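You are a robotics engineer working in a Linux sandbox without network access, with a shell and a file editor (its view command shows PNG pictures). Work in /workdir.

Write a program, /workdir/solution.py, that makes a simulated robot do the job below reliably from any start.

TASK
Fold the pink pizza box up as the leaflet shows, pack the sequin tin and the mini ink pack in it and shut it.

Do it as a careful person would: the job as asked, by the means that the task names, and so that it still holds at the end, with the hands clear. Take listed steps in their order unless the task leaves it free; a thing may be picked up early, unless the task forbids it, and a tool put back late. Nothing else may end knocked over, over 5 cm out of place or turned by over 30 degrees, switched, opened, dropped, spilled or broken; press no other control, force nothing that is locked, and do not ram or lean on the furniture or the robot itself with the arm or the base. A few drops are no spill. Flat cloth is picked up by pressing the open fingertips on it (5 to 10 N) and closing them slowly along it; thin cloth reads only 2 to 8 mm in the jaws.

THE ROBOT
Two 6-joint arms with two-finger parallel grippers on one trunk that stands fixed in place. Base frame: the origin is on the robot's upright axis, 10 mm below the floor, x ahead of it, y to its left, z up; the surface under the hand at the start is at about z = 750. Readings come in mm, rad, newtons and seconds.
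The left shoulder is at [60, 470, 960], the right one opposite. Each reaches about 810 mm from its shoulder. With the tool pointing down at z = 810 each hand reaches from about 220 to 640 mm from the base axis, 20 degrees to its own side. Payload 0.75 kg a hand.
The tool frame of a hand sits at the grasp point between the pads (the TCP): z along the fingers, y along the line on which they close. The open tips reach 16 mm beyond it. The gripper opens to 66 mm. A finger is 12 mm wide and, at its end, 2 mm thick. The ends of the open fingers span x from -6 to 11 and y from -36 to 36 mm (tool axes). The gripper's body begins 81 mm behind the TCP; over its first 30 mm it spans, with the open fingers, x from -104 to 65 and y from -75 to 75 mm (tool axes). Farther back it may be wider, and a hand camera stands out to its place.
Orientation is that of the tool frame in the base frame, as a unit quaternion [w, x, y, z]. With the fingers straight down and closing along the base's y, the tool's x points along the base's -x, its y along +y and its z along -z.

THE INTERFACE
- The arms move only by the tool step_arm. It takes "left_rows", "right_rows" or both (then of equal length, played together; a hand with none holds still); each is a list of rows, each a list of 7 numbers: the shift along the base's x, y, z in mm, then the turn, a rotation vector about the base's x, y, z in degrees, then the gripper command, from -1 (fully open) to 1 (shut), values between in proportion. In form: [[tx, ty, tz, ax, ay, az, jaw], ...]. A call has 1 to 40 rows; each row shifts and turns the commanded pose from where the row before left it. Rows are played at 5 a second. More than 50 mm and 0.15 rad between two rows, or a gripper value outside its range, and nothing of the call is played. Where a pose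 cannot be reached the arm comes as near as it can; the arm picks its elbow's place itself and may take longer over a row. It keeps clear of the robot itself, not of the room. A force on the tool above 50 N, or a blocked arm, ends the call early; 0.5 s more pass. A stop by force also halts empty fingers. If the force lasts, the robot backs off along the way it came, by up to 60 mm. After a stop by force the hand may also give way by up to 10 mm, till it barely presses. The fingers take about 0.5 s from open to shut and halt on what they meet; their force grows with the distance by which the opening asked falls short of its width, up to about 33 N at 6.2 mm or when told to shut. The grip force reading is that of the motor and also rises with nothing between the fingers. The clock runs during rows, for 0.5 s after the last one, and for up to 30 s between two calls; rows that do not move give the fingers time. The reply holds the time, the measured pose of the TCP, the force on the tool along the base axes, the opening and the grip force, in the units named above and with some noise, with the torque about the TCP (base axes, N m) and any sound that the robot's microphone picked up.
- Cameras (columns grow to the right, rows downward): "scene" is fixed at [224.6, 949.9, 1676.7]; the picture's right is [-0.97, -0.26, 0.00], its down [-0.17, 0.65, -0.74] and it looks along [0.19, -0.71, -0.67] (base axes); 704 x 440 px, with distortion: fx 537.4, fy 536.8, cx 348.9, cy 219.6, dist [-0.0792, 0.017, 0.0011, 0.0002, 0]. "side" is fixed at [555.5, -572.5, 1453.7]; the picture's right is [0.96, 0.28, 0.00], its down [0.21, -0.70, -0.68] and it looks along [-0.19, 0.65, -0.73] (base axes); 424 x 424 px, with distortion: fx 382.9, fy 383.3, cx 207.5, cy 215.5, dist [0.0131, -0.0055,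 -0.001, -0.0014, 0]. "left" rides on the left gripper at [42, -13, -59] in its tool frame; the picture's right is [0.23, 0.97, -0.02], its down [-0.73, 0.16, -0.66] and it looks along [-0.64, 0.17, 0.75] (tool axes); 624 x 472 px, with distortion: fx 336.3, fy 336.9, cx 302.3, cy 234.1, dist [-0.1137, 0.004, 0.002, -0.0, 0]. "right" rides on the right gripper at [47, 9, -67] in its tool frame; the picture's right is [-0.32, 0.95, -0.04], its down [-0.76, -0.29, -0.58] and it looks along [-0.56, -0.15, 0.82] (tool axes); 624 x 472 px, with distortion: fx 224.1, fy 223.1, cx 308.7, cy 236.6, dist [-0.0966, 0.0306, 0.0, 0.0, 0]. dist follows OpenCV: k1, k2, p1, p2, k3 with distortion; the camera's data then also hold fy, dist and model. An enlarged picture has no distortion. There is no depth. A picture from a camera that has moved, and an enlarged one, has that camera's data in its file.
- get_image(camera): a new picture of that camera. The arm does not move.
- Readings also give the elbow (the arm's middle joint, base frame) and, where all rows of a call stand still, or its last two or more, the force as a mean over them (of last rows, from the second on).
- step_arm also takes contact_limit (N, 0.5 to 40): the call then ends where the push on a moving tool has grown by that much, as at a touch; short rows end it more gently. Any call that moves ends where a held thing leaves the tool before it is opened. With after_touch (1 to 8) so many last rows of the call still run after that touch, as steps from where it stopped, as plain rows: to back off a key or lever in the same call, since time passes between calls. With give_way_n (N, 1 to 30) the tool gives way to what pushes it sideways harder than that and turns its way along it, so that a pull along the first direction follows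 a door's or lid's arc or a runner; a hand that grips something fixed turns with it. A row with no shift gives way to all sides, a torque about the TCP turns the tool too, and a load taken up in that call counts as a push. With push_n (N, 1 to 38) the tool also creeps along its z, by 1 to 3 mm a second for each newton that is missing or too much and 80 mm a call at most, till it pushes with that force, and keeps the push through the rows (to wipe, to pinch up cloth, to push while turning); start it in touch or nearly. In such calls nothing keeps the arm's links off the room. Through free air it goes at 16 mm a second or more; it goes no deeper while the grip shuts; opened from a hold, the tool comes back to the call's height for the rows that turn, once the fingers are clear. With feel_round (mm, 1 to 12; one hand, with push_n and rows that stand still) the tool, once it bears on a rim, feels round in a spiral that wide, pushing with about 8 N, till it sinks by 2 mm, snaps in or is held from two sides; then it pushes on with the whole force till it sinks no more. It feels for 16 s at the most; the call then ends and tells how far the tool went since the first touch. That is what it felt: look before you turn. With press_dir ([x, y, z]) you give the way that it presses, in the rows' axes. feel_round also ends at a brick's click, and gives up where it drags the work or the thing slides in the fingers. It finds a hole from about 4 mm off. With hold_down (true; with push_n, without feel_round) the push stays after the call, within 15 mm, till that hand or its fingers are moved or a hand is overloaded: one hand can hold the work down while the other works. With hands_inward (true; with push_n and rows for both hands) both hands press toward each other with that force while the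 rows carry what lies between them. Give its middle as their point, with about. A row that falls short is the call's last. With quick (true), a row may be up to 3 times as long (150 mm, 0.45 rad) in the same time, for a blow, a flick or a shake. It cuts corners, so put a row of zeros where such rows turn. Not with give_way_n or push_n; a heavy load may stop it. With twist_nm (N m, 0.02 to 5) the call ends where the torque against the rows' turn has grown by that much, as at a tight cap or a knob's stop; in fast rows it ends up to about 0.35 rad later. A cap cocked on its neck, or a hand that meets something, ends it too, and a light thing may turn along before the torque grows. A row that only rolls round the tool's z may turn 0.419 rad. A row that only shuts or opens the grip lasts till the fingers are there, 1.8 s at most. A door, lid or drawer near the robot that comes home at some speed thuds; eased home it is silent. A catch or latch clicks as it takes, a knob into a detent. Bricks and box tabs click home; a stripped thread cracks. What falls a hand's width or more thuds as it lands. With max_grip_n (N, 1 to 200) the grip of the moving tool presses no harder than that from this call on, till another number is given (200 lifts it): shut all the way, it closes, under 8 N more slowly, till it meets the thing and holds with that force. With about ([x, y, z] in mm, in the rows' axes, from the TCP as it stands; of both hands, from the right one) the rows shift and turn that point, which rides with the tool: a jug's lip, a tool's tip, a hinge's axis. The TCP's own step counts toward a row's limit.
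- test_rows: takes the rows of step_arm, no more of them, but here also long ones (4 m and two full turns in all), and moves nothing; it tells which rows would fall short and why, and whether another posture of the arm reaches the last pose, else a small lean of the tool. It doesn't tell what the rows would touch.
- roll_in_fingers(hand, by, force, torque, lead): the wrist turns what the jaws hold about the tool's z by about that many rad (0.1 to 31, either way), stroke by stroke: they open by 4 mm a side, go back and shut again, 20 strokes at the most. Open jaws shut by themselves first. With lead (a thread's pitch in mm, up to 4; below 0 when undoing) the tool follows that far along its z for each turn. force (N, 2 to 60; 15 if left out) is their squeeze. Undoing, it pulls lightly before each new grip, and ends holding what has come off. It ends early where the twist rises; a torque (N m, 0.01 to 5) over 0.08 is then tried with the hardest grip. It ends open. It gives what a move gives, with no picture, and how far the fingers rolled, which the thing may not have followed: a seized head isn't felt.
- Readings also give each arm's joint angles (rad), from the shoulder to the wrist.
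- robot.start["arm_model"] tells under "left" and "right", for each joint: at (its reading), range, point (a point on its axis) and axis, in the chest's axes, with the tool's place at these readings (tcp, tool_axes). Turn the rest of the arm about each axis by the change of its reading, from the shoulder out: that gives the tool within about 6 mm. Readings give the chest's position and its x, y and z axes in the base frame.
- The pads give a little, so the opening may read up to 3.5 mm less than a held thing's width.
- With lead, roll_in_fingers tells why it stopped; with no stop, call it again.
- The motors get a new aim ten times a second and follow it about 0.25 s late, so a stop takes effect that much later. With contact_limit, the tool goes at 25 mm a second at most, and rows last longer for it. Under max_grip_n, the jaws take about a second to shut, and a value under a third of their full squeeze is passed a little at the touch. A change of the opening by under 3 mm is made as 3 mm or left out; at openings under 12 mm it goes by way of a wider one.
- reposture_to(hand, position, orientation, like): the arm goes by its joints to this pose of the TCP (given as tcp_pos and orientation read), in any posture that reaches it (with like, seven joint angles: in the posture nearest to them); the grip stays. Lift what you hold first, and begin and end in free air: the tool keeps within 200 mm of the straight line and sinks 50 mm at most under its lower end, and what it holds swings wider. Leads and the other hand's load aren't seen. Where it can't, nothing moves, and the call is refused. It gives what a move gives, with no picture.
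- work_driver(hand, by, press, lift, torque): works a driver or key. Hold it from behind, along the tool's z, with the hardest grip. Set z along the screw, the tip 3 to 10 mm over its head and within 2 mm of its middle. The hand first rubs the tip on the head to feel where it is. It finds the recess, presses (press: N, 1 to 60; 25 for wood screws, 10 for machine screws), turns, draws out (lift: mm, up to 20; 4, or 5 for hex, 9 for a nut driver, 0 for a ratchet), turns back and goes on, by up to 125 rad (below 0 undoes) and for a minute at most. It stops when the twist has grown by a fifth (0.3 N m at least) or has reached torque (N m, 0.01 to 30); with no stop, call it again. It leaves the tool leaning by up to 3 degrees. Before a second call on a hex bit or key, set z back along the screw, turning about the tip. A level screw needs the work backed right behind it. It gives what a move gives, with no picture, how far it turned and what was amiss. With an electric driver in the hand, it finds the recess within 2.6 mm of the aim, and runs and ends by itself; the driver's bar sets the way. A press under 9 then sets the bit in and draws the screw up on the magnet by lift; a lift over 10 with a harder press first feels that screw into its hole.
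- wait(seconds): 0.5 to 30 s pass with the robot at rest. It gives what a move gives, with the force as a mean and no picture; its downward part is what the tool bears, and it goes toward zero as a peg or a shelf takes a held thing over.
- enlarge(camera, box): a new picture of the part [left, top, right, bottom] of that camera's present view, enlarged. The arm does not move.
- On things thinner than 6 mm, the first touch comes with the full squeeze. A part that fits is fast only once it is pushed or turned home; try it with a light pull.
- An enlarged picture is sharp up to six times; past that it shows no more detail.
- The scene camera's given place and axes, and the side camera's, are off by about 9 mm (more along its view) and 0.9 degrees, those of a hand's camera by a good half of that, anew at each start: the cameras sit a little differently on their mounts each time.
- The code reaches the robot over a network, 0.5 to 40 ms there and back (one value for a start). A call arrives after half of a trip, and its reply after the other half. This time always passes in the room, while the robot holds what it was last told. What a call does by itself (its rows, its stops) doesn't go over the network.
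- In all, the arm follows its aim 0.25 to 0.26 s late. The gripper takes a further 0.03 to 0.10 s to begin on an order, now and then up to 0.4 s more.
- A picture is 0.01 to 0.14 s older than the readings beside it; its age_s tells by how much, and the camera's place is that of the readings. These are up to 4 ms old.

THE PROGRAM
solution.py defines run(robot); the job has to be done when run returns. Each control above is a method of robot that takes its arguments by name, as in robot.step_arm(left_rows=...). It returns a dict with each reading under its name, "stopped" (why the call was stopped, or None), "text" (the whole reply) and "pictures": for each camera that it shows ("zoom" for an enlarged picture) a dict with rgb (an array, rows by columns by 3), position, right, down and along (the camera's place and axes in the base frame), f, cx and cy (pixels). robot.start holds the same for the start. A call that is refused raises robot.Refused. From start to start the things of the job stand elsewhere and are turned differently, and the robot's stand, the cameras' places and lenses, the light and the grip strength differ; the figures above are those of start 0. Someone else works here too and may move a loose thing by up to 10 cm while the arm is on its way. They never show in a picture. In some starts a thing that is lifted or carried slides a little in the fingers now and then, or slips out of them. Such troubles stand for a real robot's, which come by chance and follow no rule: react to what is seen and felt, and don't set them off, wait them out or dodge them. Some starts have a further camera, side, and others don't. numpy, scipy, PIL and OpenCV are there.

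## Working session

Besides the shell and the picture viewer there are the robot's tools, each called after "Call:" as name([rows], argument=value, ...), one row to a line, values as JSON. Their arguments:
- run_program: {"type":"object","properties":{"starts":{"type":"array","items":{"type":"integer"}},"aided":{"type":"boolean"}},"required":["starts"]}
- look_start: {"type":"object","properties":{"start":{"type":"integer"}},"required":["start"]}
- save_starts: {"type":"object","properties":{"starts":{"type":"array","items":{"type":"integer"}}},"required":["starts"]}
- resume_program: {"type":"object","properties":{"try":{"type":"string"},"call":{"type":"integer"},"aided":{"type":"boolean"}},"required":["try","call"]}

Start 0 reads:
time: 0.0
left_tcp_pos: [322.7, 146.3, 1064.3]
left_orientation: [-0.003, 0.0, 1.0, 0.006]
left_force: [-0.9, 0.5, 0.5]
left_ft_torque: [0.0, 0.0, 0.0]
left_grip_width: 66.0
left_grip_force: 0.1
left_joint angles: [0.89, 0.209, 0.0, 1.285, 0.0, 1.662, 0.888]
left_elbow: [135.9, 376.1, 1241.1]
right_tcp_pos: [313.5, -164.0, 1039.0]
right_orientation: [-0.004, -0.002, 1.0, -0.004]
right_force: [0.5, -0.7, -0.3]
right_ft_torque: [0.0, -0.01, 0.0]
right_grip_width: 66.0
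right_grip_force: 0.1
right_joint angles: [0.878, 0.138, 0.0, 1.468, 0.002, 1.55, 0.874]
right_elbow: [123.8, -392.8, 1249.2]
chest position: [0.1, 0.1, 960.0]
chest axes: [[1.0, 0.0, 0.0], [0.0, 1.0, 0.0], [0.0, 0.0, 1.0]]
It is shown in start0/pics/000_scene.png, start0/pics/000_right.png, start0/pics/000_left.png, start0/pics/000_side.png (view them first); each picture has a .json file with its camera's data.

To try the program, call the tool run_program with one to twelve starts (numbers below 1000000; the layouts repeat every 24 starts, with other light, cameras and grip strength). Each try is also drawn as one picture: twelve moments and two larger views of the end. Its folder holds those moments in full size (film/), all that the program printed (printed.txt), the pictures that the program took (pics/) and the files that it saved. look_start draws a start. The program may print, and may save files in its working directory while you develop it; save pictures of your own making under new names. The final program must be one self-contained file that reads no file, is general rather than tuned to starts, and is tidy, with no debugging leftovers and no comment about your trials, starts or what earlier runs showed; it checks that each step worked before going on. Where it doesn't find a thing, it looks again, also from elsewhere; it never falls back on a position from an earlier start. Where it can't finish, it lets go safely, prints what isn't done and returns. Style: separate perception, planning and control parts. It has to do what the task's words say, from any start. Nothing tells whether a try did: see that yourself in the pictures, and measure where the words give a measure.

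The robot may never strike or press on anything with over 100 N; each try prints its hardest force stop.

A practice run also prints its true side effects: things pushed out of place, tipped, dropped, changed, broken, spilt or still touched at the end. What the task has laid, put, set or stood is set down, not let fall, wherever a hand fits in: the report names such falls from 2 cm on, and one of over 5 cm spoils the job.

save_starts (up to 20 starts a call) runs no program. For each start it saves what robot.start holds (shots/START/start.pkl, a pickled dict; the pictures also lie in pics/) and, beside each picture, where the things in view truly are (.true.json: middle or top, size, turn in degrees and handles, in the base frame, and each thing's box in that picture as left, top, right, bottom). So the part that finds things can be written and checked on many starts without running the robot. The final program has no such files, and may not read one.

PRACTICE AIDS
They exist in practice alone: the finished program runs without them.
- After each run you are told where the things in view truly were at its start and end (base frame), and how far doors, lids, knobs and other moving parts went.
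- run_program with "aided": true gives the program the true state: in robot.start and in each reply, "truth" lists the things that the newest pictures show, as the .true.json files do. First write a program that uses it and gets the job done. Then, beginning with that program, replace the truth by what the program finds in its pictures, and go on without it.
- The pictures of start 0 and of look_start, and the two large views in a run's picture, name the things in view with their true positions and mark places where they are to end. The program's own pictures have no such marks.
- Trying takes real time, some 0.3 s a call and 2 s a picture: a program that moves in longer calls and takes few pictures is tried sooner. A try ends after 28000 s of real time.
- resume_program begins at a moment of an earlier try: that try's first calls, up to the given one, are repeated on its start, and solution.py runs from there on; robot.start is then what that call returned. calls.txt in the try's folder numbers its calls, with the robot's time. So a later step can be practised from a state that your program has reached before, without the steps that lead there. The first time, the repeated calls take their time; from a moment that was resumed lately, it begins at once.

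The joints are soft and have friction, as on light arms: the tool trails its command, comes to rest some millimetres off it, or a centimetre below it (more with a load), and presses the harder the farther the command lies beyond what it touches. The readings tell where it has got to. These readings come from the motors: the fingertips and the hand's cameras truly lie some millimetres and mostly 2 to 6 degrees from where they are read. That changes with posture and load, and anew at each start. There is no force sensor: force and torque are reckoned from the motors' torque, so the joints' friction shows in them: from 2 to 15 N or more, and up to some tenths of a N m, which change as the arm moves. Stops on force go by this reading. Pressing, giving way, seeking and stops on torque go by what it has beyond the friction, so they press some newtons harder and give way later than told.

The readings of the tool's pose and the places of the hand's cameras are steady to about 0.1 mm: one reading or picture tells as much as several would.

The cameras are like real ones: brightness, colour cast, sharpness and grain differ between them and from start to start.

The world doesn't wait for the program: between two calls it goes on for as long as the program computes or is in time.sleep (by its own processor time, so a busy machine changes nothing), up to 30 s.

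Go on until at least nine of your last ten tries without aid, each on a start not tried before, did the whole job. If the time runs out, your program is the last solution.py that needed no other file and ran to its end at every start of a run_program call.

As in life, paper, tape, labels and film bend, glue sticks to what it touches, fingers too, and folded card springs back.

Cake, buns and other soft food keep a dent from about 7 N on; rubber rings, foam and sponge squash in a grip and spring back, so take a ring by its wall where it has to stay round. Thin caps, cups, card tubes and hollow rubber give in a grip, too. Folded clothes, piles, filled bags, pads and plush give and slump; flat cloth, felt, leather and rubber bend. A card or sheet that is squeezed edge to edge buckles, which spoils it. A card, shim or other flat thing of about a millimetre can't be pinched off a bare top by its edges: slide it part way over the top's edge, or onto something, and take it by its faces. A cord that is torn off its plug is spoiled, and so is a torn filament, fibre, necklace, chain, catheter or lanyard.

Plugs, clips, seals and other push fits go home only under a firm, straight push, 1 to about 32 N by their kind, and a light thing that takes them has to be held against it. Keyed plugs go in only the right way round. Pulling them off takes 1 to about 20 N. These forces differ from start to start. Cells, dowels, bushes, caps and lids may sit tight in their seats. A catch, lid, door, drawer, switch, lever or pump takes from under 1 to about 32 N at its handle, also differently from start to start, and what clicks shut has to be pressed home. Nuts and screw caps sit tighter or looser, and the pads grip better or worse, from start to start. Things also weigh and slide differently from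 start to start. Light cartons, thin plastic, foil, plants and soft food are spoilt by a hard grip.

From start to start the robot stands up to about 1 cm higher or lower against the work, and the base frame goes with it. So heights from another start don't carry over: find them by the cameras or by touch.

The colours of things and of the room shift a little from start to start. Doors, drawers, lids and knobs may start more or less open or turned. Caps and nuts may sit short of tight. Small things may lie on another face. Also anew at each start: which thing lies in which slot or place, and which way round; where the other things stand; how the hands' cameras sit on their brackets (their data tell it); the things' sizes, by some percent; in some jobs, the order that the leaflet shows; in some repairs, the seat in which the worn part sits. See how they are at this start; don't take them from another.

```bash
cd /workdir && ls -laR . | head -50 && cat start0/pics/*.json; nproc; free -g; python3 -V; pip list 2>/dev/null
```

```text
.:
total 16
drwxr-xr-x  4 agent agent 4096 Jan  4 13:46 .
drwxr-xr-x 22 root  root  4096 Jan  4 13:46 ..
drwxr-xr-x  2 agent agent 4096 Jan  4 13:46 pics
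drwxr-xr-x  3 agent agent 4096 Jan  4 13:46 start0

./pics:
total 8
drwxr-xr-x 2 agent agent 4096 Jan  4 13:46 .
drwxr-xr-x 4 agent agent 4096 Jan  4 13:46 ..

./start0:
total 12
drwxr-xr-x 3 agent agent 4096 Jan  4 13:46 .
drwxr-xr-x 4 agent agent 4096 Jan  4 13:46 ..
drwxr-xr-x 2 agent agent 4096 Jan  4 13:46 pics

./start0/pics:
total 1644
drwxr-xr-x 2 agent agent   4096 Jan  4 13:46 .
drwxr-xr-x 3 agent agent   4096 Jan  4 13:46 ..
-rw-r--r-- 1 agent agent    269 Jan  1  1970 000_left.json
-rw-r--r-- 1 agent agent 455528 Jan  1  1970 000_left.png
-rw-r--r-- 1 agent agent    269 Jan  1  1970 000_right.json
-rw-r--r-- 1 agent agent 458442 Jan  1  1970 000_right.png
-rw-r--r-- 1 agent agent    274 Jan  1  1970 000_scene.json
-rw-r--r-- 1 agent agent 457470 Jan  1  1970 000_scene.png
-rw-r--r-- 1 agent agent    274 Jan  1  1970 000_side.json
-rw-r--r-- 1 agent agent 280431 Jan  1  1970 000_side.png
{"position": [281.6, 131.7, 1124.5], "right": [-0.2332, 0.9717, 0.0367], "down": [0.7388, 0.1524, 0.6566], "along": [0.6324, 0.1802, -0.7534], "f": 336.3, "cx": 302.3, "cy": 234.1, "fy": 336.9, "dist": [-0.1137, 0.004, 0.002, -0.0, 0], "model": "radial", "age_s": 0.03}{"position": [266.5, -155.1, 1106.6], "right": [0.3212, 0.9465, 0.0329], "down": [0.7705, -0.2814, 0.572], "along": [0.5506, -0.1583, -0.8196], "f": 224.1, "cx": 308.7, "cy": 236.6, "fy": 223.1, "dist": [-0.0966, 0.0306, 0.0, 0.0, 0], "model": "radial", "age_s": 0.035}{"position": [224.6, 949.9, 1676.7], "right": [-0.9658, -0.2593, 0.0], "down": [-0.1749, 0.6513, -0.7384], "along": [0.1915, -0.7131, -0.6744], "f": 537.4, "cx": 348.9, "cy": 219.6, "fy": 536.8, "dist": [-0.0792, 0.017, 0.0011, 0.0002, 0], "model": "radial", "age_s": 0.094}{"position": [555.5, -572.5, 1453.7], "right": [0.9587, 0.2845, 0.0], "down":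 [0.2087, -0.703, -0.6799], "along": [-0.1935, 0.6518, -0.7333], "f": 382.9, "cx": 207.5, "cy": 215.5, "fy": 383.3, "dist": [0.0131, -0.0055, -0.001, -0.0014, 0], "model": "radial", "age_s": 0.098}2
               total        used        free      shared  buff/cache   available
Mem:               3           0           3           0           0           3
Swap:              0           0           0
Python 3.13.15
```

View /workdir/start0/pics/000_scene.png

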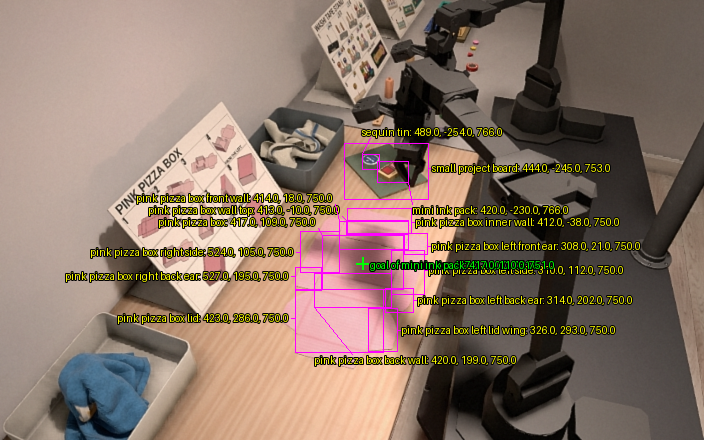

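View /workdir/start0/pics/000_right.png

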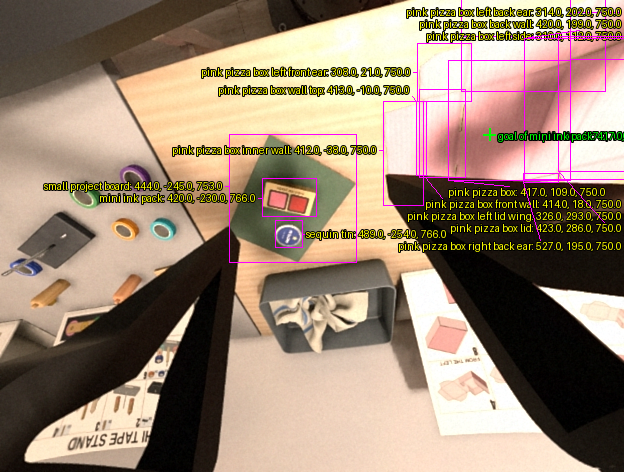

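View /workdir/start0/pics/000_left.png

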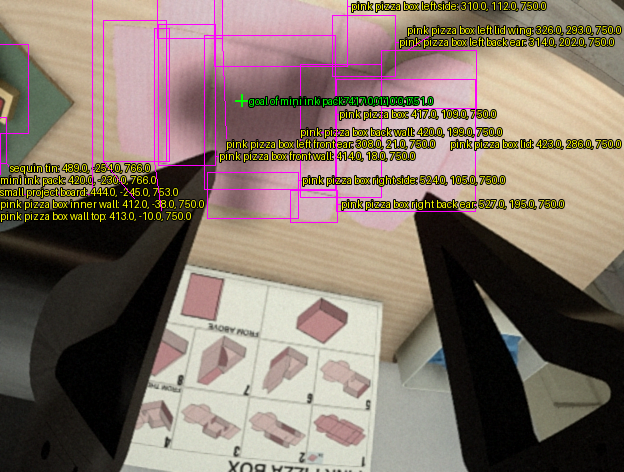

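View /workdir/start0/pics/000_side.png

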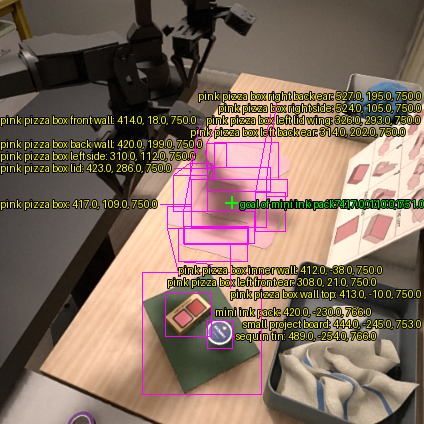

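Call:
save_starts(starts=[0,1,2,3,4,5,6,7,8,9,10,11])

```text
shots/0: start.pkl, pics/000_scene.true.json, pics/000_right.true.json, pics/000_left.true.json, pics/000_side.true.json
shots/1: start.pkl, pics/000_scene.true.json, pics/000_right.true.json, pics/000_left.true.json, pics/000_side.true.json
shots/2: start.pkl, pics/000_scene.true.json, pics/000_right.true.json, pics/000_left.true.json, pics/000_side.true.json
shots/3: start.pkl, pics/000_scene.true.json, pics/000_right.true.json, pics/000_left.true.json, pics/000_side.true.json
shots/4: start.pkl, pics/000_scene.true.json, pics/000_right.true.json, pics/000_left.true.json, pics/000_side.true.json
shots/5: start.pkl, pics/000_scene.true.json, pics/000_right.true.json, pics/000_left.true.json, pics/000_side.true.json
shots/6: start.pkl, pics/000_scene.true.json, pics/000_right.true.json, pics/000_left.true.json, pics/000_side.true.json
shots/7: start.pkl, pics/000_scene.true.json, pics/000_right.true.json, pics/000_left.true.json, pics/000_side.true.json
shots/8: start.pkl, pics/000_scene.true.json, pics/000_right.true.json, pics/000_left.true.json, pics/000_side.true.json
shots/9: start.pkl, pics/000_scene.true.json, pics/000_right.true.json, pics/000_left.true.json, pics/000_side.true.json
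shots/10: start.pkl, pics/000_scene.true.json, pics/000_right.true.json, pics/000_left.true.json, pics/000_side.true.json
shots/11: start.pkl, pics/000_scene.true.json, pics/000_right.true.json, pics/000_left.true.json, pics/000_side.true.json
```

```bash
cd /workdir && ls -R shots | head -40; cat shots/0/pics/*scene*.true.json; python3 -c "
import numpy, scipy, cv2, PIL; print(numpy.__version__, scipy.__version__, cv2.__version__, PIL.__version__)
import pickle
d=pickle.load(open('shots/0/start.pkl','rb'))
for k,v in d.items():
    if k!='pictures': print(k, v)
for k,v in d['pictures'].items(): print(k,{a:(b if a!='rgb' else b.shape) for a,b in v.items()})
"
```

```text
shots:
0
1
10
11
2
3
4
5
6
7
8
9

shots/0:
pics
start.pkl

shots/0/pics:
000_left.json
000_left.png
000_left.true.json
000_right.json
000_right.png
000_right.true.json
000_scene.json
000_scene.png
000_scene.true.json
000_side.json
000_side.png
000_side.true.json

shots/1:
pics
start.pkl

shots/1/pics:
000_left.json
000_left.png
000_left.true.json
{"time_s": 0.0, "things": [{"name": "pink pizza box", "centre": [417.0, 109.0, 750.0], "size": [162.0, 129.0, 2.0], "yaw": -2.0, "tilt": 0, "foot_top_z": [749.0, 751.0], "box": [322, 235, 403, 289]}, {"name": "sequin tin", "centre": [489.0, -254.0, 766.0], "size": [49.0, 49.0, 17.0], "yaw": -36.0, "tilt": 0, "foot_top_z": [757.0, 774.0], "box": [362, 154, 379, 169]}, {"name": "pink pizza box inside", "top": [417.0, 110.0, 751.0], "size": [136.0, 96.0], "yaw": -2.0}, {"name": "mini ink pack", "centre": [420.0, -230.0, 766.0], "size": [80.0, 44.0, 17.0], "yaw": -120.0, "tilt": 0, "foot_top_z": [757.0, 774.0], "box": [377, 161, 408, 182]}, {"name": "pink pizza box left side", "centre": [310.0, 112.0, 750.0], "moves": "turns", "axis": [0.03, 1.0, 0.0], "pivot": [336.0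, 111.0, 750.0], "now": -0.0, "shut_open": [90.0, 0.0], "box": [391, 250, 424, 294]}, {"name": "pink pizza box left back ear", "centre": [314.0, 202.0, 750.0], "handles": [[325.0, 223.0, 750.0]], "moves": "turns", "axis": [1.0, -0.03, 0.0], "pivot": [312.0, 174.0, 750.0], "now": 0.0, "shut_open": [90.0, 0.0], "box": [385, 288, 413, 312]}, {"name": "small project board", "centre": [444.0, -245.0, 753.0], "size": [156.0, 201.0, 8.0], "yaw": 44.0, "tilt": 0, "foot_top_z": [749.0, 757.0], "box": [344, 143, 428, 199]}, {"name": "pink pizza box inner wall", "centre": [412.0, -38.0, 750.0], "handles": [[412.0, -56.0, 750.0]], "moves": "turns", "axis": [-1.0, 0.03, 0.0], "pivot": [413.0, -13.0, 750.0], "now": 0.0, "shut_open": [90.0, 0.0], "box": [347, 208, 411, 233]}, {"name": "pink pizza box back wall", "centre": [420.0, 199.0, 750.0], "moves": "turns", "axis": [1.0, -0.03, 0.0], "pivot": [420.0, 173.0, 750.0], "now": -0.0, "shut_open": [90.0, 0.0], "box": [314, 273, 391, 307]}, {"name": "pink pizza box left front ear", "centre": [308.0, 21.0, 750.0], "handles": [[318.0, -2.0, 750.0]], "moves": "turns", "axis": [-1.0, 0.03, 0.0], "pivot": [308.0, 50.0, 750.0], "now": -0.0, "shut_open": [90.0, 0.0], "box": [404, 233, 427, 254]}, {"name": "pink pizza box wall top", "centre": [413.0, -10.0, 750.0], "moves": "turns", "axis": [-1.0, 0.03, 0.0], "pivot": [414.0, -8.0, 750.0], "now": -0.0, "shut_open": [90.0, 0.0], "box": [346, 220, 408, 234]}, {"name": "pink pizza box left lid wing", "centre": [326.0, 293.0, 750.0], "handles": [[309.0, 306.0, 750.0]], "moves": "turns", "axis": [0.03, 1.0, 0.0], "pivot": [346.0, 289.0, 750.0], "now": 0.0, "shut_open": [90.0, 0.0], "box": [368, 308, 397, 351]}, {"name": "pink pizza box front wall", "centre": [414.0, 18.0, 750.0], "moves": "turns", "axis":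 [-1.0, 0.03, 0.0], "pivot": [415.0, 44.0, 750.0], "now": -0.0, "shut_open": [90.0, 0.0], "box": [339, 221, 408, 249]}, {"name": "pink pizza box lid", "centre": [423.0, 286.0, 750.0], "moves": "turns", "axis": [1.0, -0.03, 0.0], "pivot": [421.0, 225.0, 750.0], "now": 0.0, "shut_open": [90.0, 0.0], "box": [295, 289, 383, 352]}, {"name": "pink pizza box right side", "centre": [524.0, 105.0, 750.0], "moves": "turns", "axis": [-0.03, -1.0, 0.0], "pivot": [498.0, 106.0, 750.0], "now": -0.0, "shut_open": [90.0, 0.0], "box": [300, 231, 339, 272]}, {"name": "pink pizza box right back ear", "centre": [527.0, 195.0, 750.0], "handles": [[523.0, 216.0, 750.0]], "moves": "turns", "axis": [1.0, -0.03, 0.0], "pivot": [527.0, 167.0, 750.0], "now": 0.0, "shut_open": [90.0, 0.0], "box": [295, 267, 321, 290]}]}2.3.5 1.16.1 4.12.0 12.3.0
stopped None
text time: 0.0
left_tcp_pos: [322.7, 146.3, 1064.3]
left_orientation: [-0.003, 0.0, 1.0, 0.006]
left_force: [-0.9, 0.5, 0.5]
left_ft_torque: [0.0, 0.0, 0.0]
left_grip_width: 66.0
left_grip_force: 0.1
left_joint angles: [0.89, 0.209, 0.0, 1.285, 0.0, 1.662, 0.888]
left_elbow: [135.9, 376.1, 1241.1]
right_tcp_pos: [313.5, -164.0, 1039.0]
right_orientation: [-0.004, -0.002, 1.0, -0.004]
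right_force: [0.5, -0.7, -0.3]
right_ft_torque: [0.0, -0.01, 0.0]
right_grip_width: 66.0
right_grip_force: 0.1
right_joint angles: [0.878, 0.138, 0.0, 1.468, 0.002, 1.55, 0.874]
right_elbow: [123.8, -392.8, 1249.2]
chest position: [0.1, 0.1, 960.0]
chest axes: [[1.0, 0.0, 0.0], [0.0, 1.0, 0.0], [0.0, 0.0, 1.0]]
time 0.0
left_tcp_pos [322.7, 146.3, 1064.3]
left_orientation [-0.003, 0.0, 1.0, 0.006]
left_force [-0.9, 0.5, 0.5]
left_ft_torque [0.0, 0.0, 0.0]
left_grip_width 66.0
left_grip_force 0.1
left_joint angles [0.89, 0.209, 0.0, 1.285, 0.0, 1.662, 0.888]
left_elbow [135.9, 376.1, 1241.1]
right_tcp_pos [313.5, -164.0, 1039.0]
right_orientation [-0.004, -0.002, 1.0, -0.004]
right_force [0.5, -0.7, -0.3]
right_ft_torque [0.0, -0.01, 0.0]
right_grip_width 66.0
right_grip_force 0.1
right_joint angles [0.878, 0.138, 0.0, 1.468, 0.002, 1.55, 0.874]
right_elbow [123.8, -392.8, 1249.2]
chest position [0.1, 0.1, 960.0]
chest axes [[1.0, 0.0, 0.0], [0.0, 1.0, 0.0], [0.0, 0.0, 1.0]]
arm_model {'left': {'at': [0.88925, 0.20944, 0.0, 1.28474, -0.00052, 1.66155, 0.88837], 'range': [[-3.05433, 3.05433], [-1.81514, 1.22173], [0.0, 0.0], [0.03491, 3.10669], [-3.05433, 3.05433], [-1.8326, 2.19911], [-3.05433, 3.05433]], 'point': [[60.0, 470.0, -48.1], [60.0, 470.0, 0.0], [60.0, 470.0, 0.0], [136.0, 376.3, 281.1], [261.6, 221.4, 296.4], [324.4, 144.0, 304.0], [323.5, 145.2, 199.3]], 'axis': [[0.0, 0.0, -1.0], [0.7766, 0.6299, 0.0], [0.0, 0.0, 0.0], [0.7766, 0.6299, 0.0], [-0.6281, 0.7744, -0.0765], [0.7766, 0.63, 0.0006], [0.0085, -0.0114, 0.9999]], 'slides': [False, False, False, False, False, False, False], 'tcp': [322.8, 146.3, 104.3], 'tool_axes': [[-1.0, 0.0001, 0.0077], [0.0002, 0.9999, 0.0114], [-0.0077, 0.0114, -0.9999]]}, 'right': {'at': [0.87825, 0.13718, 0.0, 1.46782, 0.0014,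 1.54915, 0.87458], 'range': [[-3.05433, 3.05433], [-1.81514, 1.22173], [0.0, 0.0], [0.03491, 3.10669], [-3.05433, 3.05433], [-1.8326, 2.19911], [-3.05433, 3.05433]], 'point': [[60.0, -470.0, -48.0], [60.0, -470.0, 0.0], [60.0, -470.0, 0.0], [123.9, -393.0, 289.0], [251.5, -239.2, 282.2], [315.3, -162.3, 278.8], [314.4, -163.2, 174.0]], 'axis': [[0.0, 0.0, 1.0], [-0.7696, 0.6386, 0.0], [0.0, 0.0, 0.0], [-0.7696, 0.6386, 0.0], [0.6382, 0.7691, -0.0342], [-0.7695, 0.6386, 0.0014], [-0.0091, -0.0088, -0.9999]], 'slides': [False, False, False, False, False, False, False], 'tcp': [313.6, -164.0, 79.0], 'tool_axes': [[-1.0, -0.0027, 0.0083], [-0.0027, 1.0, -0.0087], [-0.0083, -0.0088, -0.9999]]}}
scene {'position': array([ 224.6,  949.9, 1676.7]), 'right': array([-0.9658, -0.2593,  0.    ]), 'down': array([-0.1749,  0.6513, -0.7384]), 'along': array([ 0.1915, -0.7131, -0.6744]), 'f': 537.4, 'cx': 348.9, 'cy': 219.6, 'fy': 536.8, 'dist': array([-0.0792,  0.017 ,  0.0011,  0.0002,  0.    ]), 'model': 'radial', 'age_s': 0.094, 'rgb': (440, 704, 3)}
right {'position': array([ 266.5, -155.1, 1106.6]), 'right': array([0.3212, 0.9465, 0.0329]), 'down': array([ 0.7705, -0.2814,  0.572 ]), 'along': array([ 0.5506, -0.1583, -0.8196]), 'f': 224.1, 'cx': 308.7, 'cy': 236.6, 'fy': 223.1, 'dist': array([-0.0966,  0.0306,  0.    ,  0.    ,  0.    ]), 'model': 'radial', 'age_s': 0.035, 'rgb': (472, 624, 3)}
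left {'position': array([ 281.6,  131.7, 1124.5]), 'right': array([-0.2332,  0.9717,  0.0367]), 'down': array([0.7388, 0.1524, 0.6566]), 'along': array([ 0.6324,  0.1802, -0.7534]), 'f': 336.3, 'cx': 302.3, 'cy': 234.1, 'fy': 336.9, 'dist': array([-0.1137,  0.004 ,  0.002 , -0.    ,  0.    ]), 'model': 'radial', 'age_s': 0.03, 'rgb': (472, 624, 3)}
side {'position': array([ 555.5, -572.5, 1453.7]), 'right': array([0.9587, 0.2845, 0.    ]), 'down': array([ 0.2087, -0.703 , -0.6799]), 'along': array([-0.1935,  0.6518, -0.7333]), 'f': 382.9, 'cx': 207.5, 'cy': 215.5, 'fy': 383.3, 'dist': array([ 0.0131, -0.0055, -0.001 , -0.0014,  0.    ]), 'model': 'radial', 'age_s': 0.098, 'rgb': (424, 424, 3)}
```

Call:
save_starts(starts=[12,13,14,15,16,17,18,19,20,21,22,23])

```text
shots/12: start.pkl, pics/000_scene.true.json, pics/000_right.true.json, pics/000_left.true.json, pics/000_side.true.json
shots/13: start.pkl, pics/000_scene.true.json, pics/000_right.true.json, pics/000_left.true.json, pics/000_side.true.json
shots/14: start.pkl, pics/000_scene.true.json, pics/000_right.true.json, pics/000_left.true.json, pics/000_side.true.json
shots/15: start.pkl, pics/000_scene.true.json, pics/000_right.true.json, pics/000_left.true.json, pics/000_side.true.json
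shots/16: start.pkl, pics/000_scene.true.json, pics/000_right.true.json, pics/000_left.true.json, pics/000_side.true.json
shots/17: start.pkl, pics/000_scene.true.json, pics/000_right.true.json, pics/000_left.true.json, pics/000_side.true.json
shots/18: start.pkl, pics/000_scene.true.json, pics/000_right.true.json, pics/000_left.true.json, pics/000_side.true.json
shots/19: start.pkl, pics/000_scene.true.json, pics/000_right.true.json, pics/000_left.true.json, pics/000_side.true.json
shots/20: start.pkl, pics/000_scene.true.json, pics/000_right.true.json, pics/000_left.true.json, pics/000_side.true.json
shots/21: start.pkl, pics/000_scene.true.json, pics/000_right.true.json, pics/000_left.true.json, pics/000_side.true.json
shots/22: start.pkl, pics/000_scene.true.json, pics/000_right.true.json, pics/000_left.true.json, pics/000_side.true.json
shots/23: start.pkl, pics/000_scene.true.json, pics/000_right.true.json, pics/000_left.true.json, pics/000_side.true.json
```

```bash
cd /workdir && mkdir -p dev && cat > dev/common.py <<'E'
import json,glob,pickle,numpy as np
def truth(s):
    T={}
    for f in sorted(glob.glob(f'/workdir/shots/{s}/pics/*.true.json')):
        for t in json.load(open(f))['things']: T[t['name']]=t
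    return T
def start(s): return pickle.load(open(f'/workdir/shots/{s}/start.pkl','rb'))
E
cd dev; python3 -c "
from common import *
import cv2
for s in range(24):
    T=truth(s); d=start(s)
    g=lambda n:(T[n]['centre'],T[n]['size'],T[n]['yaw']) if n in T else None
    print(s,g('pink pizza box'),g('sequin tin'),g('mini ink pack'),list(d['pictures']),d['left_tcp_pos'],d['right_tcp_pos'])
T=truth(0)
for k,v in T.items(): print(v)
for a in range(2):
  ims=[cv2.resize(start(s)['pictures']['scene']['rgb'],(640,400)) for s in range(12*a,12*a+12)]
  cv2.imwrite(f'm{a}.png',np.vstack([np.hstack(ims[i:i+3]) for i in range(0,12,3)])[:,:,::-1])
"
```

```text
0 ([417.0, 109.0, 750.0], [162.0, 129.0, 2.0], -2.0) ([489.0, -254.0, 766.0], [49.0, 49.0, 17.0], -36.0) ([420.0, -230.0, 766.0], [80.0, 44.0, 17.0], -120.0) ['scene', 'right', 'left', 'side'] [322.7, 146.3, 1064.3] [313.5, -164.0, 1039.0]
1 ([386.0, 236.0, 748.0], [162.0, 129.0, 2.0], 30.0) ([458.0, -25.0, 764.0], [53.0, 53.0, 16.0], 148.0) ([357.0, -21.0, 765.0], [78.0, 43.0, 17.0], 96.0) ['scene', 'right', 'left', 'side'] [336.2, 297.9, 986.2] [342.7, -84.8, 991.7]
2 ([452.0, 291.0, 744.0], [162.0, 129.0, 2.0], 126.0) ([396.0, -136.0, 760.0], [54.0, 54.0, 16.0], 54.0) ([486.0, -98.0, 760.0], [79.0, 43.0, 16.0], 29.0) ['scene', 'right', 'left', 'side'] [427.5, 399.5, 1007.3] [383.8, -634.2, 1012.3]
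3 ([261.0, 257.0, 744.0], [162.0, 129.0, 2.0], -8.0) ([439.0, -166.0, 760.0], [50.0, 50.0, 17.0], -95.0) ([380.0, -105.0, 760.0], [75.0, 41.0, 17.0], 153.0) ['scene', 'right', 'left', 'side'] [456.1, 367.7, 979.0] [347.4, -65.7, 1024.2]
4 ([402.0, 58.0, 750.0], [162.0, 129.0, 2.0], 16.0) ([320.0, -190.0, 765.0], [47.0, 47.0, 16.0], 168.0) ([387.0, -260.0, 766.0], [76.0, 42.0, 18.0], 1.0) ['scene', 'right', 'left', 'side'] [271.8, 102.8, 1058.1] [307.0, -176.8, 1080.4]
5 ([450.0, 36.0, 750.0], [162.0, 129.0, 2.0], 37.0) ([299.0, -280.0, 766.0], [53.0, 53.0, 16.0], 48.0) ([369.0, -191.0, 766.0], [81.0, 45.0, 17.0], -1.0) ['scene', 'right', 'left', 'side'] [353.2, 22.1, 977.0] [381.6, -257.0, 1002.3]
6 ([368.0, 153.0, 736.0], [162.0, 129.0, 2.0], 51.0) ([301.0, -170.0, 752.0], [47.0, 47.0, 16.0], 166.0) ([372.0, -205.0, 752.0], [81.0, 45.0, 16.0], 147.0) ['scene', 'right', 'left', 'side'] [409.8, 214.3, 995.0] [334.4, -116.0, 1039.4]
7 ([365.0, 43.0, 741.0], [162.0, 129.0, 2.0], -3.0) ([318.0, -362.0, 756.0], [48.0, 48.0, 17.0], -56.0) ([277.0, -282.0, 756.0], [81.0, 45.0, 16.0], 89.0) ['scene', 'right', 'left', 'side'] [289.3, 27.0, 1073.6] [328.8, -387.0, 1058.5]
8 ([481.0, 96.0, 747.0], [162.0, 129.0, 2.0], -20.0) ([405.0, -165.0, 762.0], [49.0, 49.0, 17.0], -2.0) ([472.0, -229.0, 762.0], [75.0, 41.0, 16.0], -143.0) ['scene', 'right', 'left', 'side'] [318.3, 156.3, 1054.6] [359.9, -212.3, 1006.0]
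9 ([478.0, 149.0, 736.0], [162.0, 129.0, 2.0], 30.0) ([359.0, -158.0, 751.0], [51.0, 51.0, 15.0], 58.0) ([338.0, -232.0, 752.0], [76.0, 42.0, 18.0], -20.0) ['scene', 'right', 'left', 'side'] [326.4, 138.8, 1000.4] [378.0, -178.1, 976.8]
10 ([309.0, 173.0, 736.0], [162.0, 129.0, 2.0], -6.0) ([311.0, -204.0, 751.0], [50.0, 50.0, 16.0], 57.0) ([307.0, -111.0, 751.0], [74.0, 41.0, 17.0], -144.0) ['scene', 'right', 'left', 'side'] [274.4, 95.4, 1070.3] [373.6, -188.0, 976.6]
11 ([389.0, 116.0, 734.0], [162.0, 129.0, 2.0], -20.0) ([299.0, -220.0, 750.0], [46.0, 46.0, 17.0], 43.0) ([403.0, -251.0, 750.0], [78.0, 43.0, 17.0], -15.0) ['scene', 'right', 'left', 'side'] [280.7, 73.8, 1064.6] [323.9, -144.1, 1029.2]
12 ([423.0, 35.0, 745.0], [162.0, 129.0, 2.0], 17.0) ([403.0, -241.0, 760.0], [50.0, 50.0, 16.0], -143.0) ([312.0, -253.0, 761.0], [80.0, 44.0, 18.0], 52.0) ['scene', 'right', 'left', 'side'] [288.0, 39.9, 1074.7] [366.5, -200.7, 1002.0]
13 ([347.0, 165.0, 744.0], [162.0, 129.0, 2.0], 5.0) ([397.0, -33.0, 761.0], [53.0, 53.0, 16.0], 95.0) ([448.0, -100.0, 760.0], [77.0, 42.0, 17.0], -62.0) ['scene', 'right', 'left', 'side'] [360.5, 211.7, 987.2] [341.9, -92.4, 1023.6]
14 ([399.0, 142.0, 736.0], [162.0, 129.0, 2.0], 1.0) ([368.0, -232.0, 751.0], [54.0, 54.0, 16.0], -52.0) ([313.0, -201.0, 751.0], [74.0, 41.0, 17.0], -121.0) ['scene', 'right', 'left', 'side'] [339.9, 98.5, 979.5] [359.0, -215.4, 1054.9]
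15 ([326.0, 93.0, 738.0], [162.0, 129.0, 2.0], -26.0) ([308.0, -245.0, 752.0], [51.0, 51.0, 15.0], 22.0) ([380.0, -286.0, 753.0], [79.0, 43.0, 17.0], -137.0) ['scene', 'right', 'left', 'side'] [349.1, 60.4, 1028.2] [334.1, -251.9, 1030.9]
16 ([388.0, 100.0, 747.0], [162.0, 129.0, 2.0], -42.0) ([312.0, -162.0, 761.0], [49.0, 49.0, 15.0], -176.0) ([279.0, -236.0, 762.0], [72.0, 40.0, 17.0], 18.0) ['scene', 'right', 'left', 'side'] [331.4, 125.3, 994.4] [477.7, -333.5, 990.7]
17 ([309.0, 43.0, 738.0], [162.0, 129.0, 2.0], -7.0) ([443.0, -301.0, 752.0], [50.0, 50.0, 16.0], -84.0) ([332.0, -324.0, 753.0], [72.0, 40.0, 17.0], 147.0) ['scene', 'right', 'left', 'side'] [351.2, 46.7, 1015.5] [370.7, -359.6, 1028.6]
18 ([453.0, -5.0, 746.0], [162.0, 129.0, 2.0], 5.0) ([440.0, -311.0, 762.0], [48.0, 48.0, 17.0], -104.0) ([393.0, -227.0, 763.0], [80.0, 44.0, 16.0], -105.0) ['scene', 'right', 'left', 'side'] [353.7, 15.6, 979.2] [346.4, -343.9, 1061.7]
19 ([453.0, 149.0, 734.0], [162.0, 129.0, 2.0], -16.0) ([405.0, -235.0, 748.0], [48.0, 48.0, 15.0], -99.0) ([444.0, -311.0, 749.0], [73.0, 41.0, 17.0], 141.0) ['scene', 'right', 'left', 'side'] [382.0, 170.4, 987.4] [373.8, -187.9, 1025.0]
20 ([422.0, 92.0, 733.0], [162.0, 129.0, 2.0], 3.0) ([392.0, -278.0, 747.0], [46.0, 46.0, 15.0], 9.0) ([327.0, -217.0, 749.0], [74.0, 41.0, 18.0], 60.0) ['scene', 'right', 'left', 'side'] [397.6, 127.8, 970.8] [437.3, -328.1, 961.8]
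21 ([395.0, 155.0, 744.0], [162.0, 129.0, 2.0], 7.0) ([475.0, -112.0, 760.0], [49.0, 49.0, 16.0], 89.0) ([481.0, -212.0, 760.0], [77.0, 43.0, 17.0], -95.0) ['scene', 'right', 'left', 'side'] [336.2, 112.9, 1025.8] [321.2, -148.5, 1029.4]
22 ([442.0, 195.0, 738.0], [162.0, 129.0, 2.0], 25.0) ([430.0, -89.0, 752.0], [47.0, 47.0, 15.0], -102.0) ([407.0, -179.0, 754.0], [72.0, 40.0, 18.0], -147.0) ['scene', 'right', 'left', 'side'] [309.9, 171.8, 1071.9] [322.3, -147.9, 1044.2]
23 ([368.0, 176.0, 732.0], [162.0, 129.0, 2.0], -6.0) ([513.0, -149.0, 746.0], [52.0, 52.0, 15.0], -173.0) ([452.0, -231.0, 747.0], [78.0, 43.0, 17.0], 13.0) ['scene', 'right', 'left', 'side'] [370.9, 194.0, 994.3] [390.2, -147.9, 965.2]
{'name': 'pink pizza box', 'centre': [417.0, 109.0, 750.0], 'size': [162.0, 129.0, 2.0], 'yaw': -2.0, 'tilt': 0, 'foot_top_z': [749.0, 751.0], 'box': [191, 179, 266, 227]}
{'name': 'sequin tin', 'centre': [489.0, -254.0, 766.0], 'size': [49.0, 49.0, 17.0], 'yaw': -36.0, 'tilt': 0, 'foot_top_z': [757.0, 774.0], 'box': [207, 320, 232, 348]}
{'name': 'pink pizza box inside', 'top': [417.0, 110.0, 751.0], 'size': [136.0, 96.0], 'yaw': -2.0}
{'name': 'mini ink pack', 'centre': [420.0, -230.0, 766.0], 'size': [80.0, 44.0, 17.0], 'yaw': -120.0, 'tilt': 0, 'foot_top_z': [757.0, 774.0], 'box': [165, 293, 211, 336]}
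{'name': 'pink pizza box left side', 'centre': [310.0, 112.0, 750.0], 'moves': 'turns', 'axis': [0.03, 1.0, 0.0], 'pivot': [336.0, 111.0, 750.0], 'now': -0.0, 'shut_open': [90.0, 0.0], 'box': [173, 175, 207, 211]}
{'name': 'pink pizza box left back ear', 'centre': [314.0, 202.0, 750.0], 'handles': [[325.0, 223.0, 750.0]], 'moves': 'turns', 'axis': [1.0, -0.03, 0.0], 'pivot': [312.0, 174.0, 750.0], 'now': 0.0, 'shut_open': [90.0, 0.0], 'box': [190, 163, 212, 179]}
{'name': 'small project board', 'centre': [444.0, -245.0, 753.0], 'size': [156.0, 201.0, 8.0], 'yaw': 44.0, 'tilt': 0, 'foot_top_z': [749.0, 757.0], 'box': [142, 272, 261, 394]}
{'name': 'pink pizza box inner wall', 'centre': [412.0, -38.0, 750.0], 'handles': [[412.0, -56.0, 750.0]], 'moves': 'turns', 'axis': [-1.0, 0.03, 0.0], 'pivot': [413.0, -13.0, 750.0], 'now': 0.0, 'shut_open': [90.0, 0.0], 'box': [178, 228, 247, 261]}
{'name': 'pink pizza box back wall', 'centre': [420.0, 199.0, 750.0], 'moves': 'turns', 'axis': [1.0, -0.03, 0.0], 'pivot': [420.0, 173.0, 750.0], 'now': -0.0, 'shut_open': [90.0, 0.0], 'box': [207, 167, 270, 191]}
{'name': 'pink pizza box left front ear', 'centre': [308.0, 21.0, 750.0], 'handles': [[318.0, -2.0, 750.0]], 'moves': 'turns', 'axis': [-1.0, 0.03, 0.0], 'pivot': [308.0, 50.0, 750.0], 'now': -0.0, 'shut_open': [90.0, 0.0], 'box': [167, 206, 191, 228]}
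{'name': 'pink pizza box wall top', 'centre': [413.0, -10.0, 750.0], 'moves': 'turns', 'axis': [-1.0, 0.03, 0.0], 'pivot': [414.0, -8.0, 750.0], 'now': -0.0, 'shut_open': [90.0, 0.0], 'box': [184, 226, 248, 244]}
{'name': 'pink pizza box left lid wing', 'centre': [326.0, 293.0, 750.0], 'handles': [[309.0, 306.0, 750.0]], 'moves': 'turns', 'axis': [0.03, 1.0, 0.0], 'pivot': [346.0, 289.0, 750.0], 'now': 0.0, 'shut_open': [90.0, 0.0], 'box': [206, 143, 226, 167]}
{'name': 'pink pizza box front wall', 'centre': [414.0, 18.0, 750.0], 'moves': 'turns', 'axis': [-1.0, 0.03, 0.0], 'pivot': [415.0, 44.0, 750.0], 'now': -0.0, 'shut_open': [90.0, 0.0], 'box': [183, 211, 254, 243]}
{'name': 'pink pizza box lid', 'centre': [423.0, 286.0, 750.0], 'moves': 'turns', 'axis': [1.0, -0.03, 0.0], 'pivot': [421.0, 225.0, 750.0], 'now': 0.0, 'shut_open': [90.0, 0.0], 'box': [214, 142, 278, 179]}
{'name': 'pink pizza box right side', 'centre': [524.0, 105.0, 750.0], 'moves': 'turns', 'axis': [-0.03, -1.0, 0.0], 'pivot': [498.0, 106.0, 750.0], 'now': -0.0, 'shut_open': [90.0, 0.0], 'box': [255, 192, 285, 231]}
{'name': 'pink pizza box right back ear', 'centre': [527.0, 195.0, 750.0], 'handles': [[523.0, 216.0, 750.0]], 'moves': 'turns', 'axis': [1.0, -0.03, 0.0], 'pivot': [527.0, 167.0, 750.0], 'now': 0.0, 'shut_open': [90.0, 0.0], 'box': [266, 179, 287, 196]}
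```

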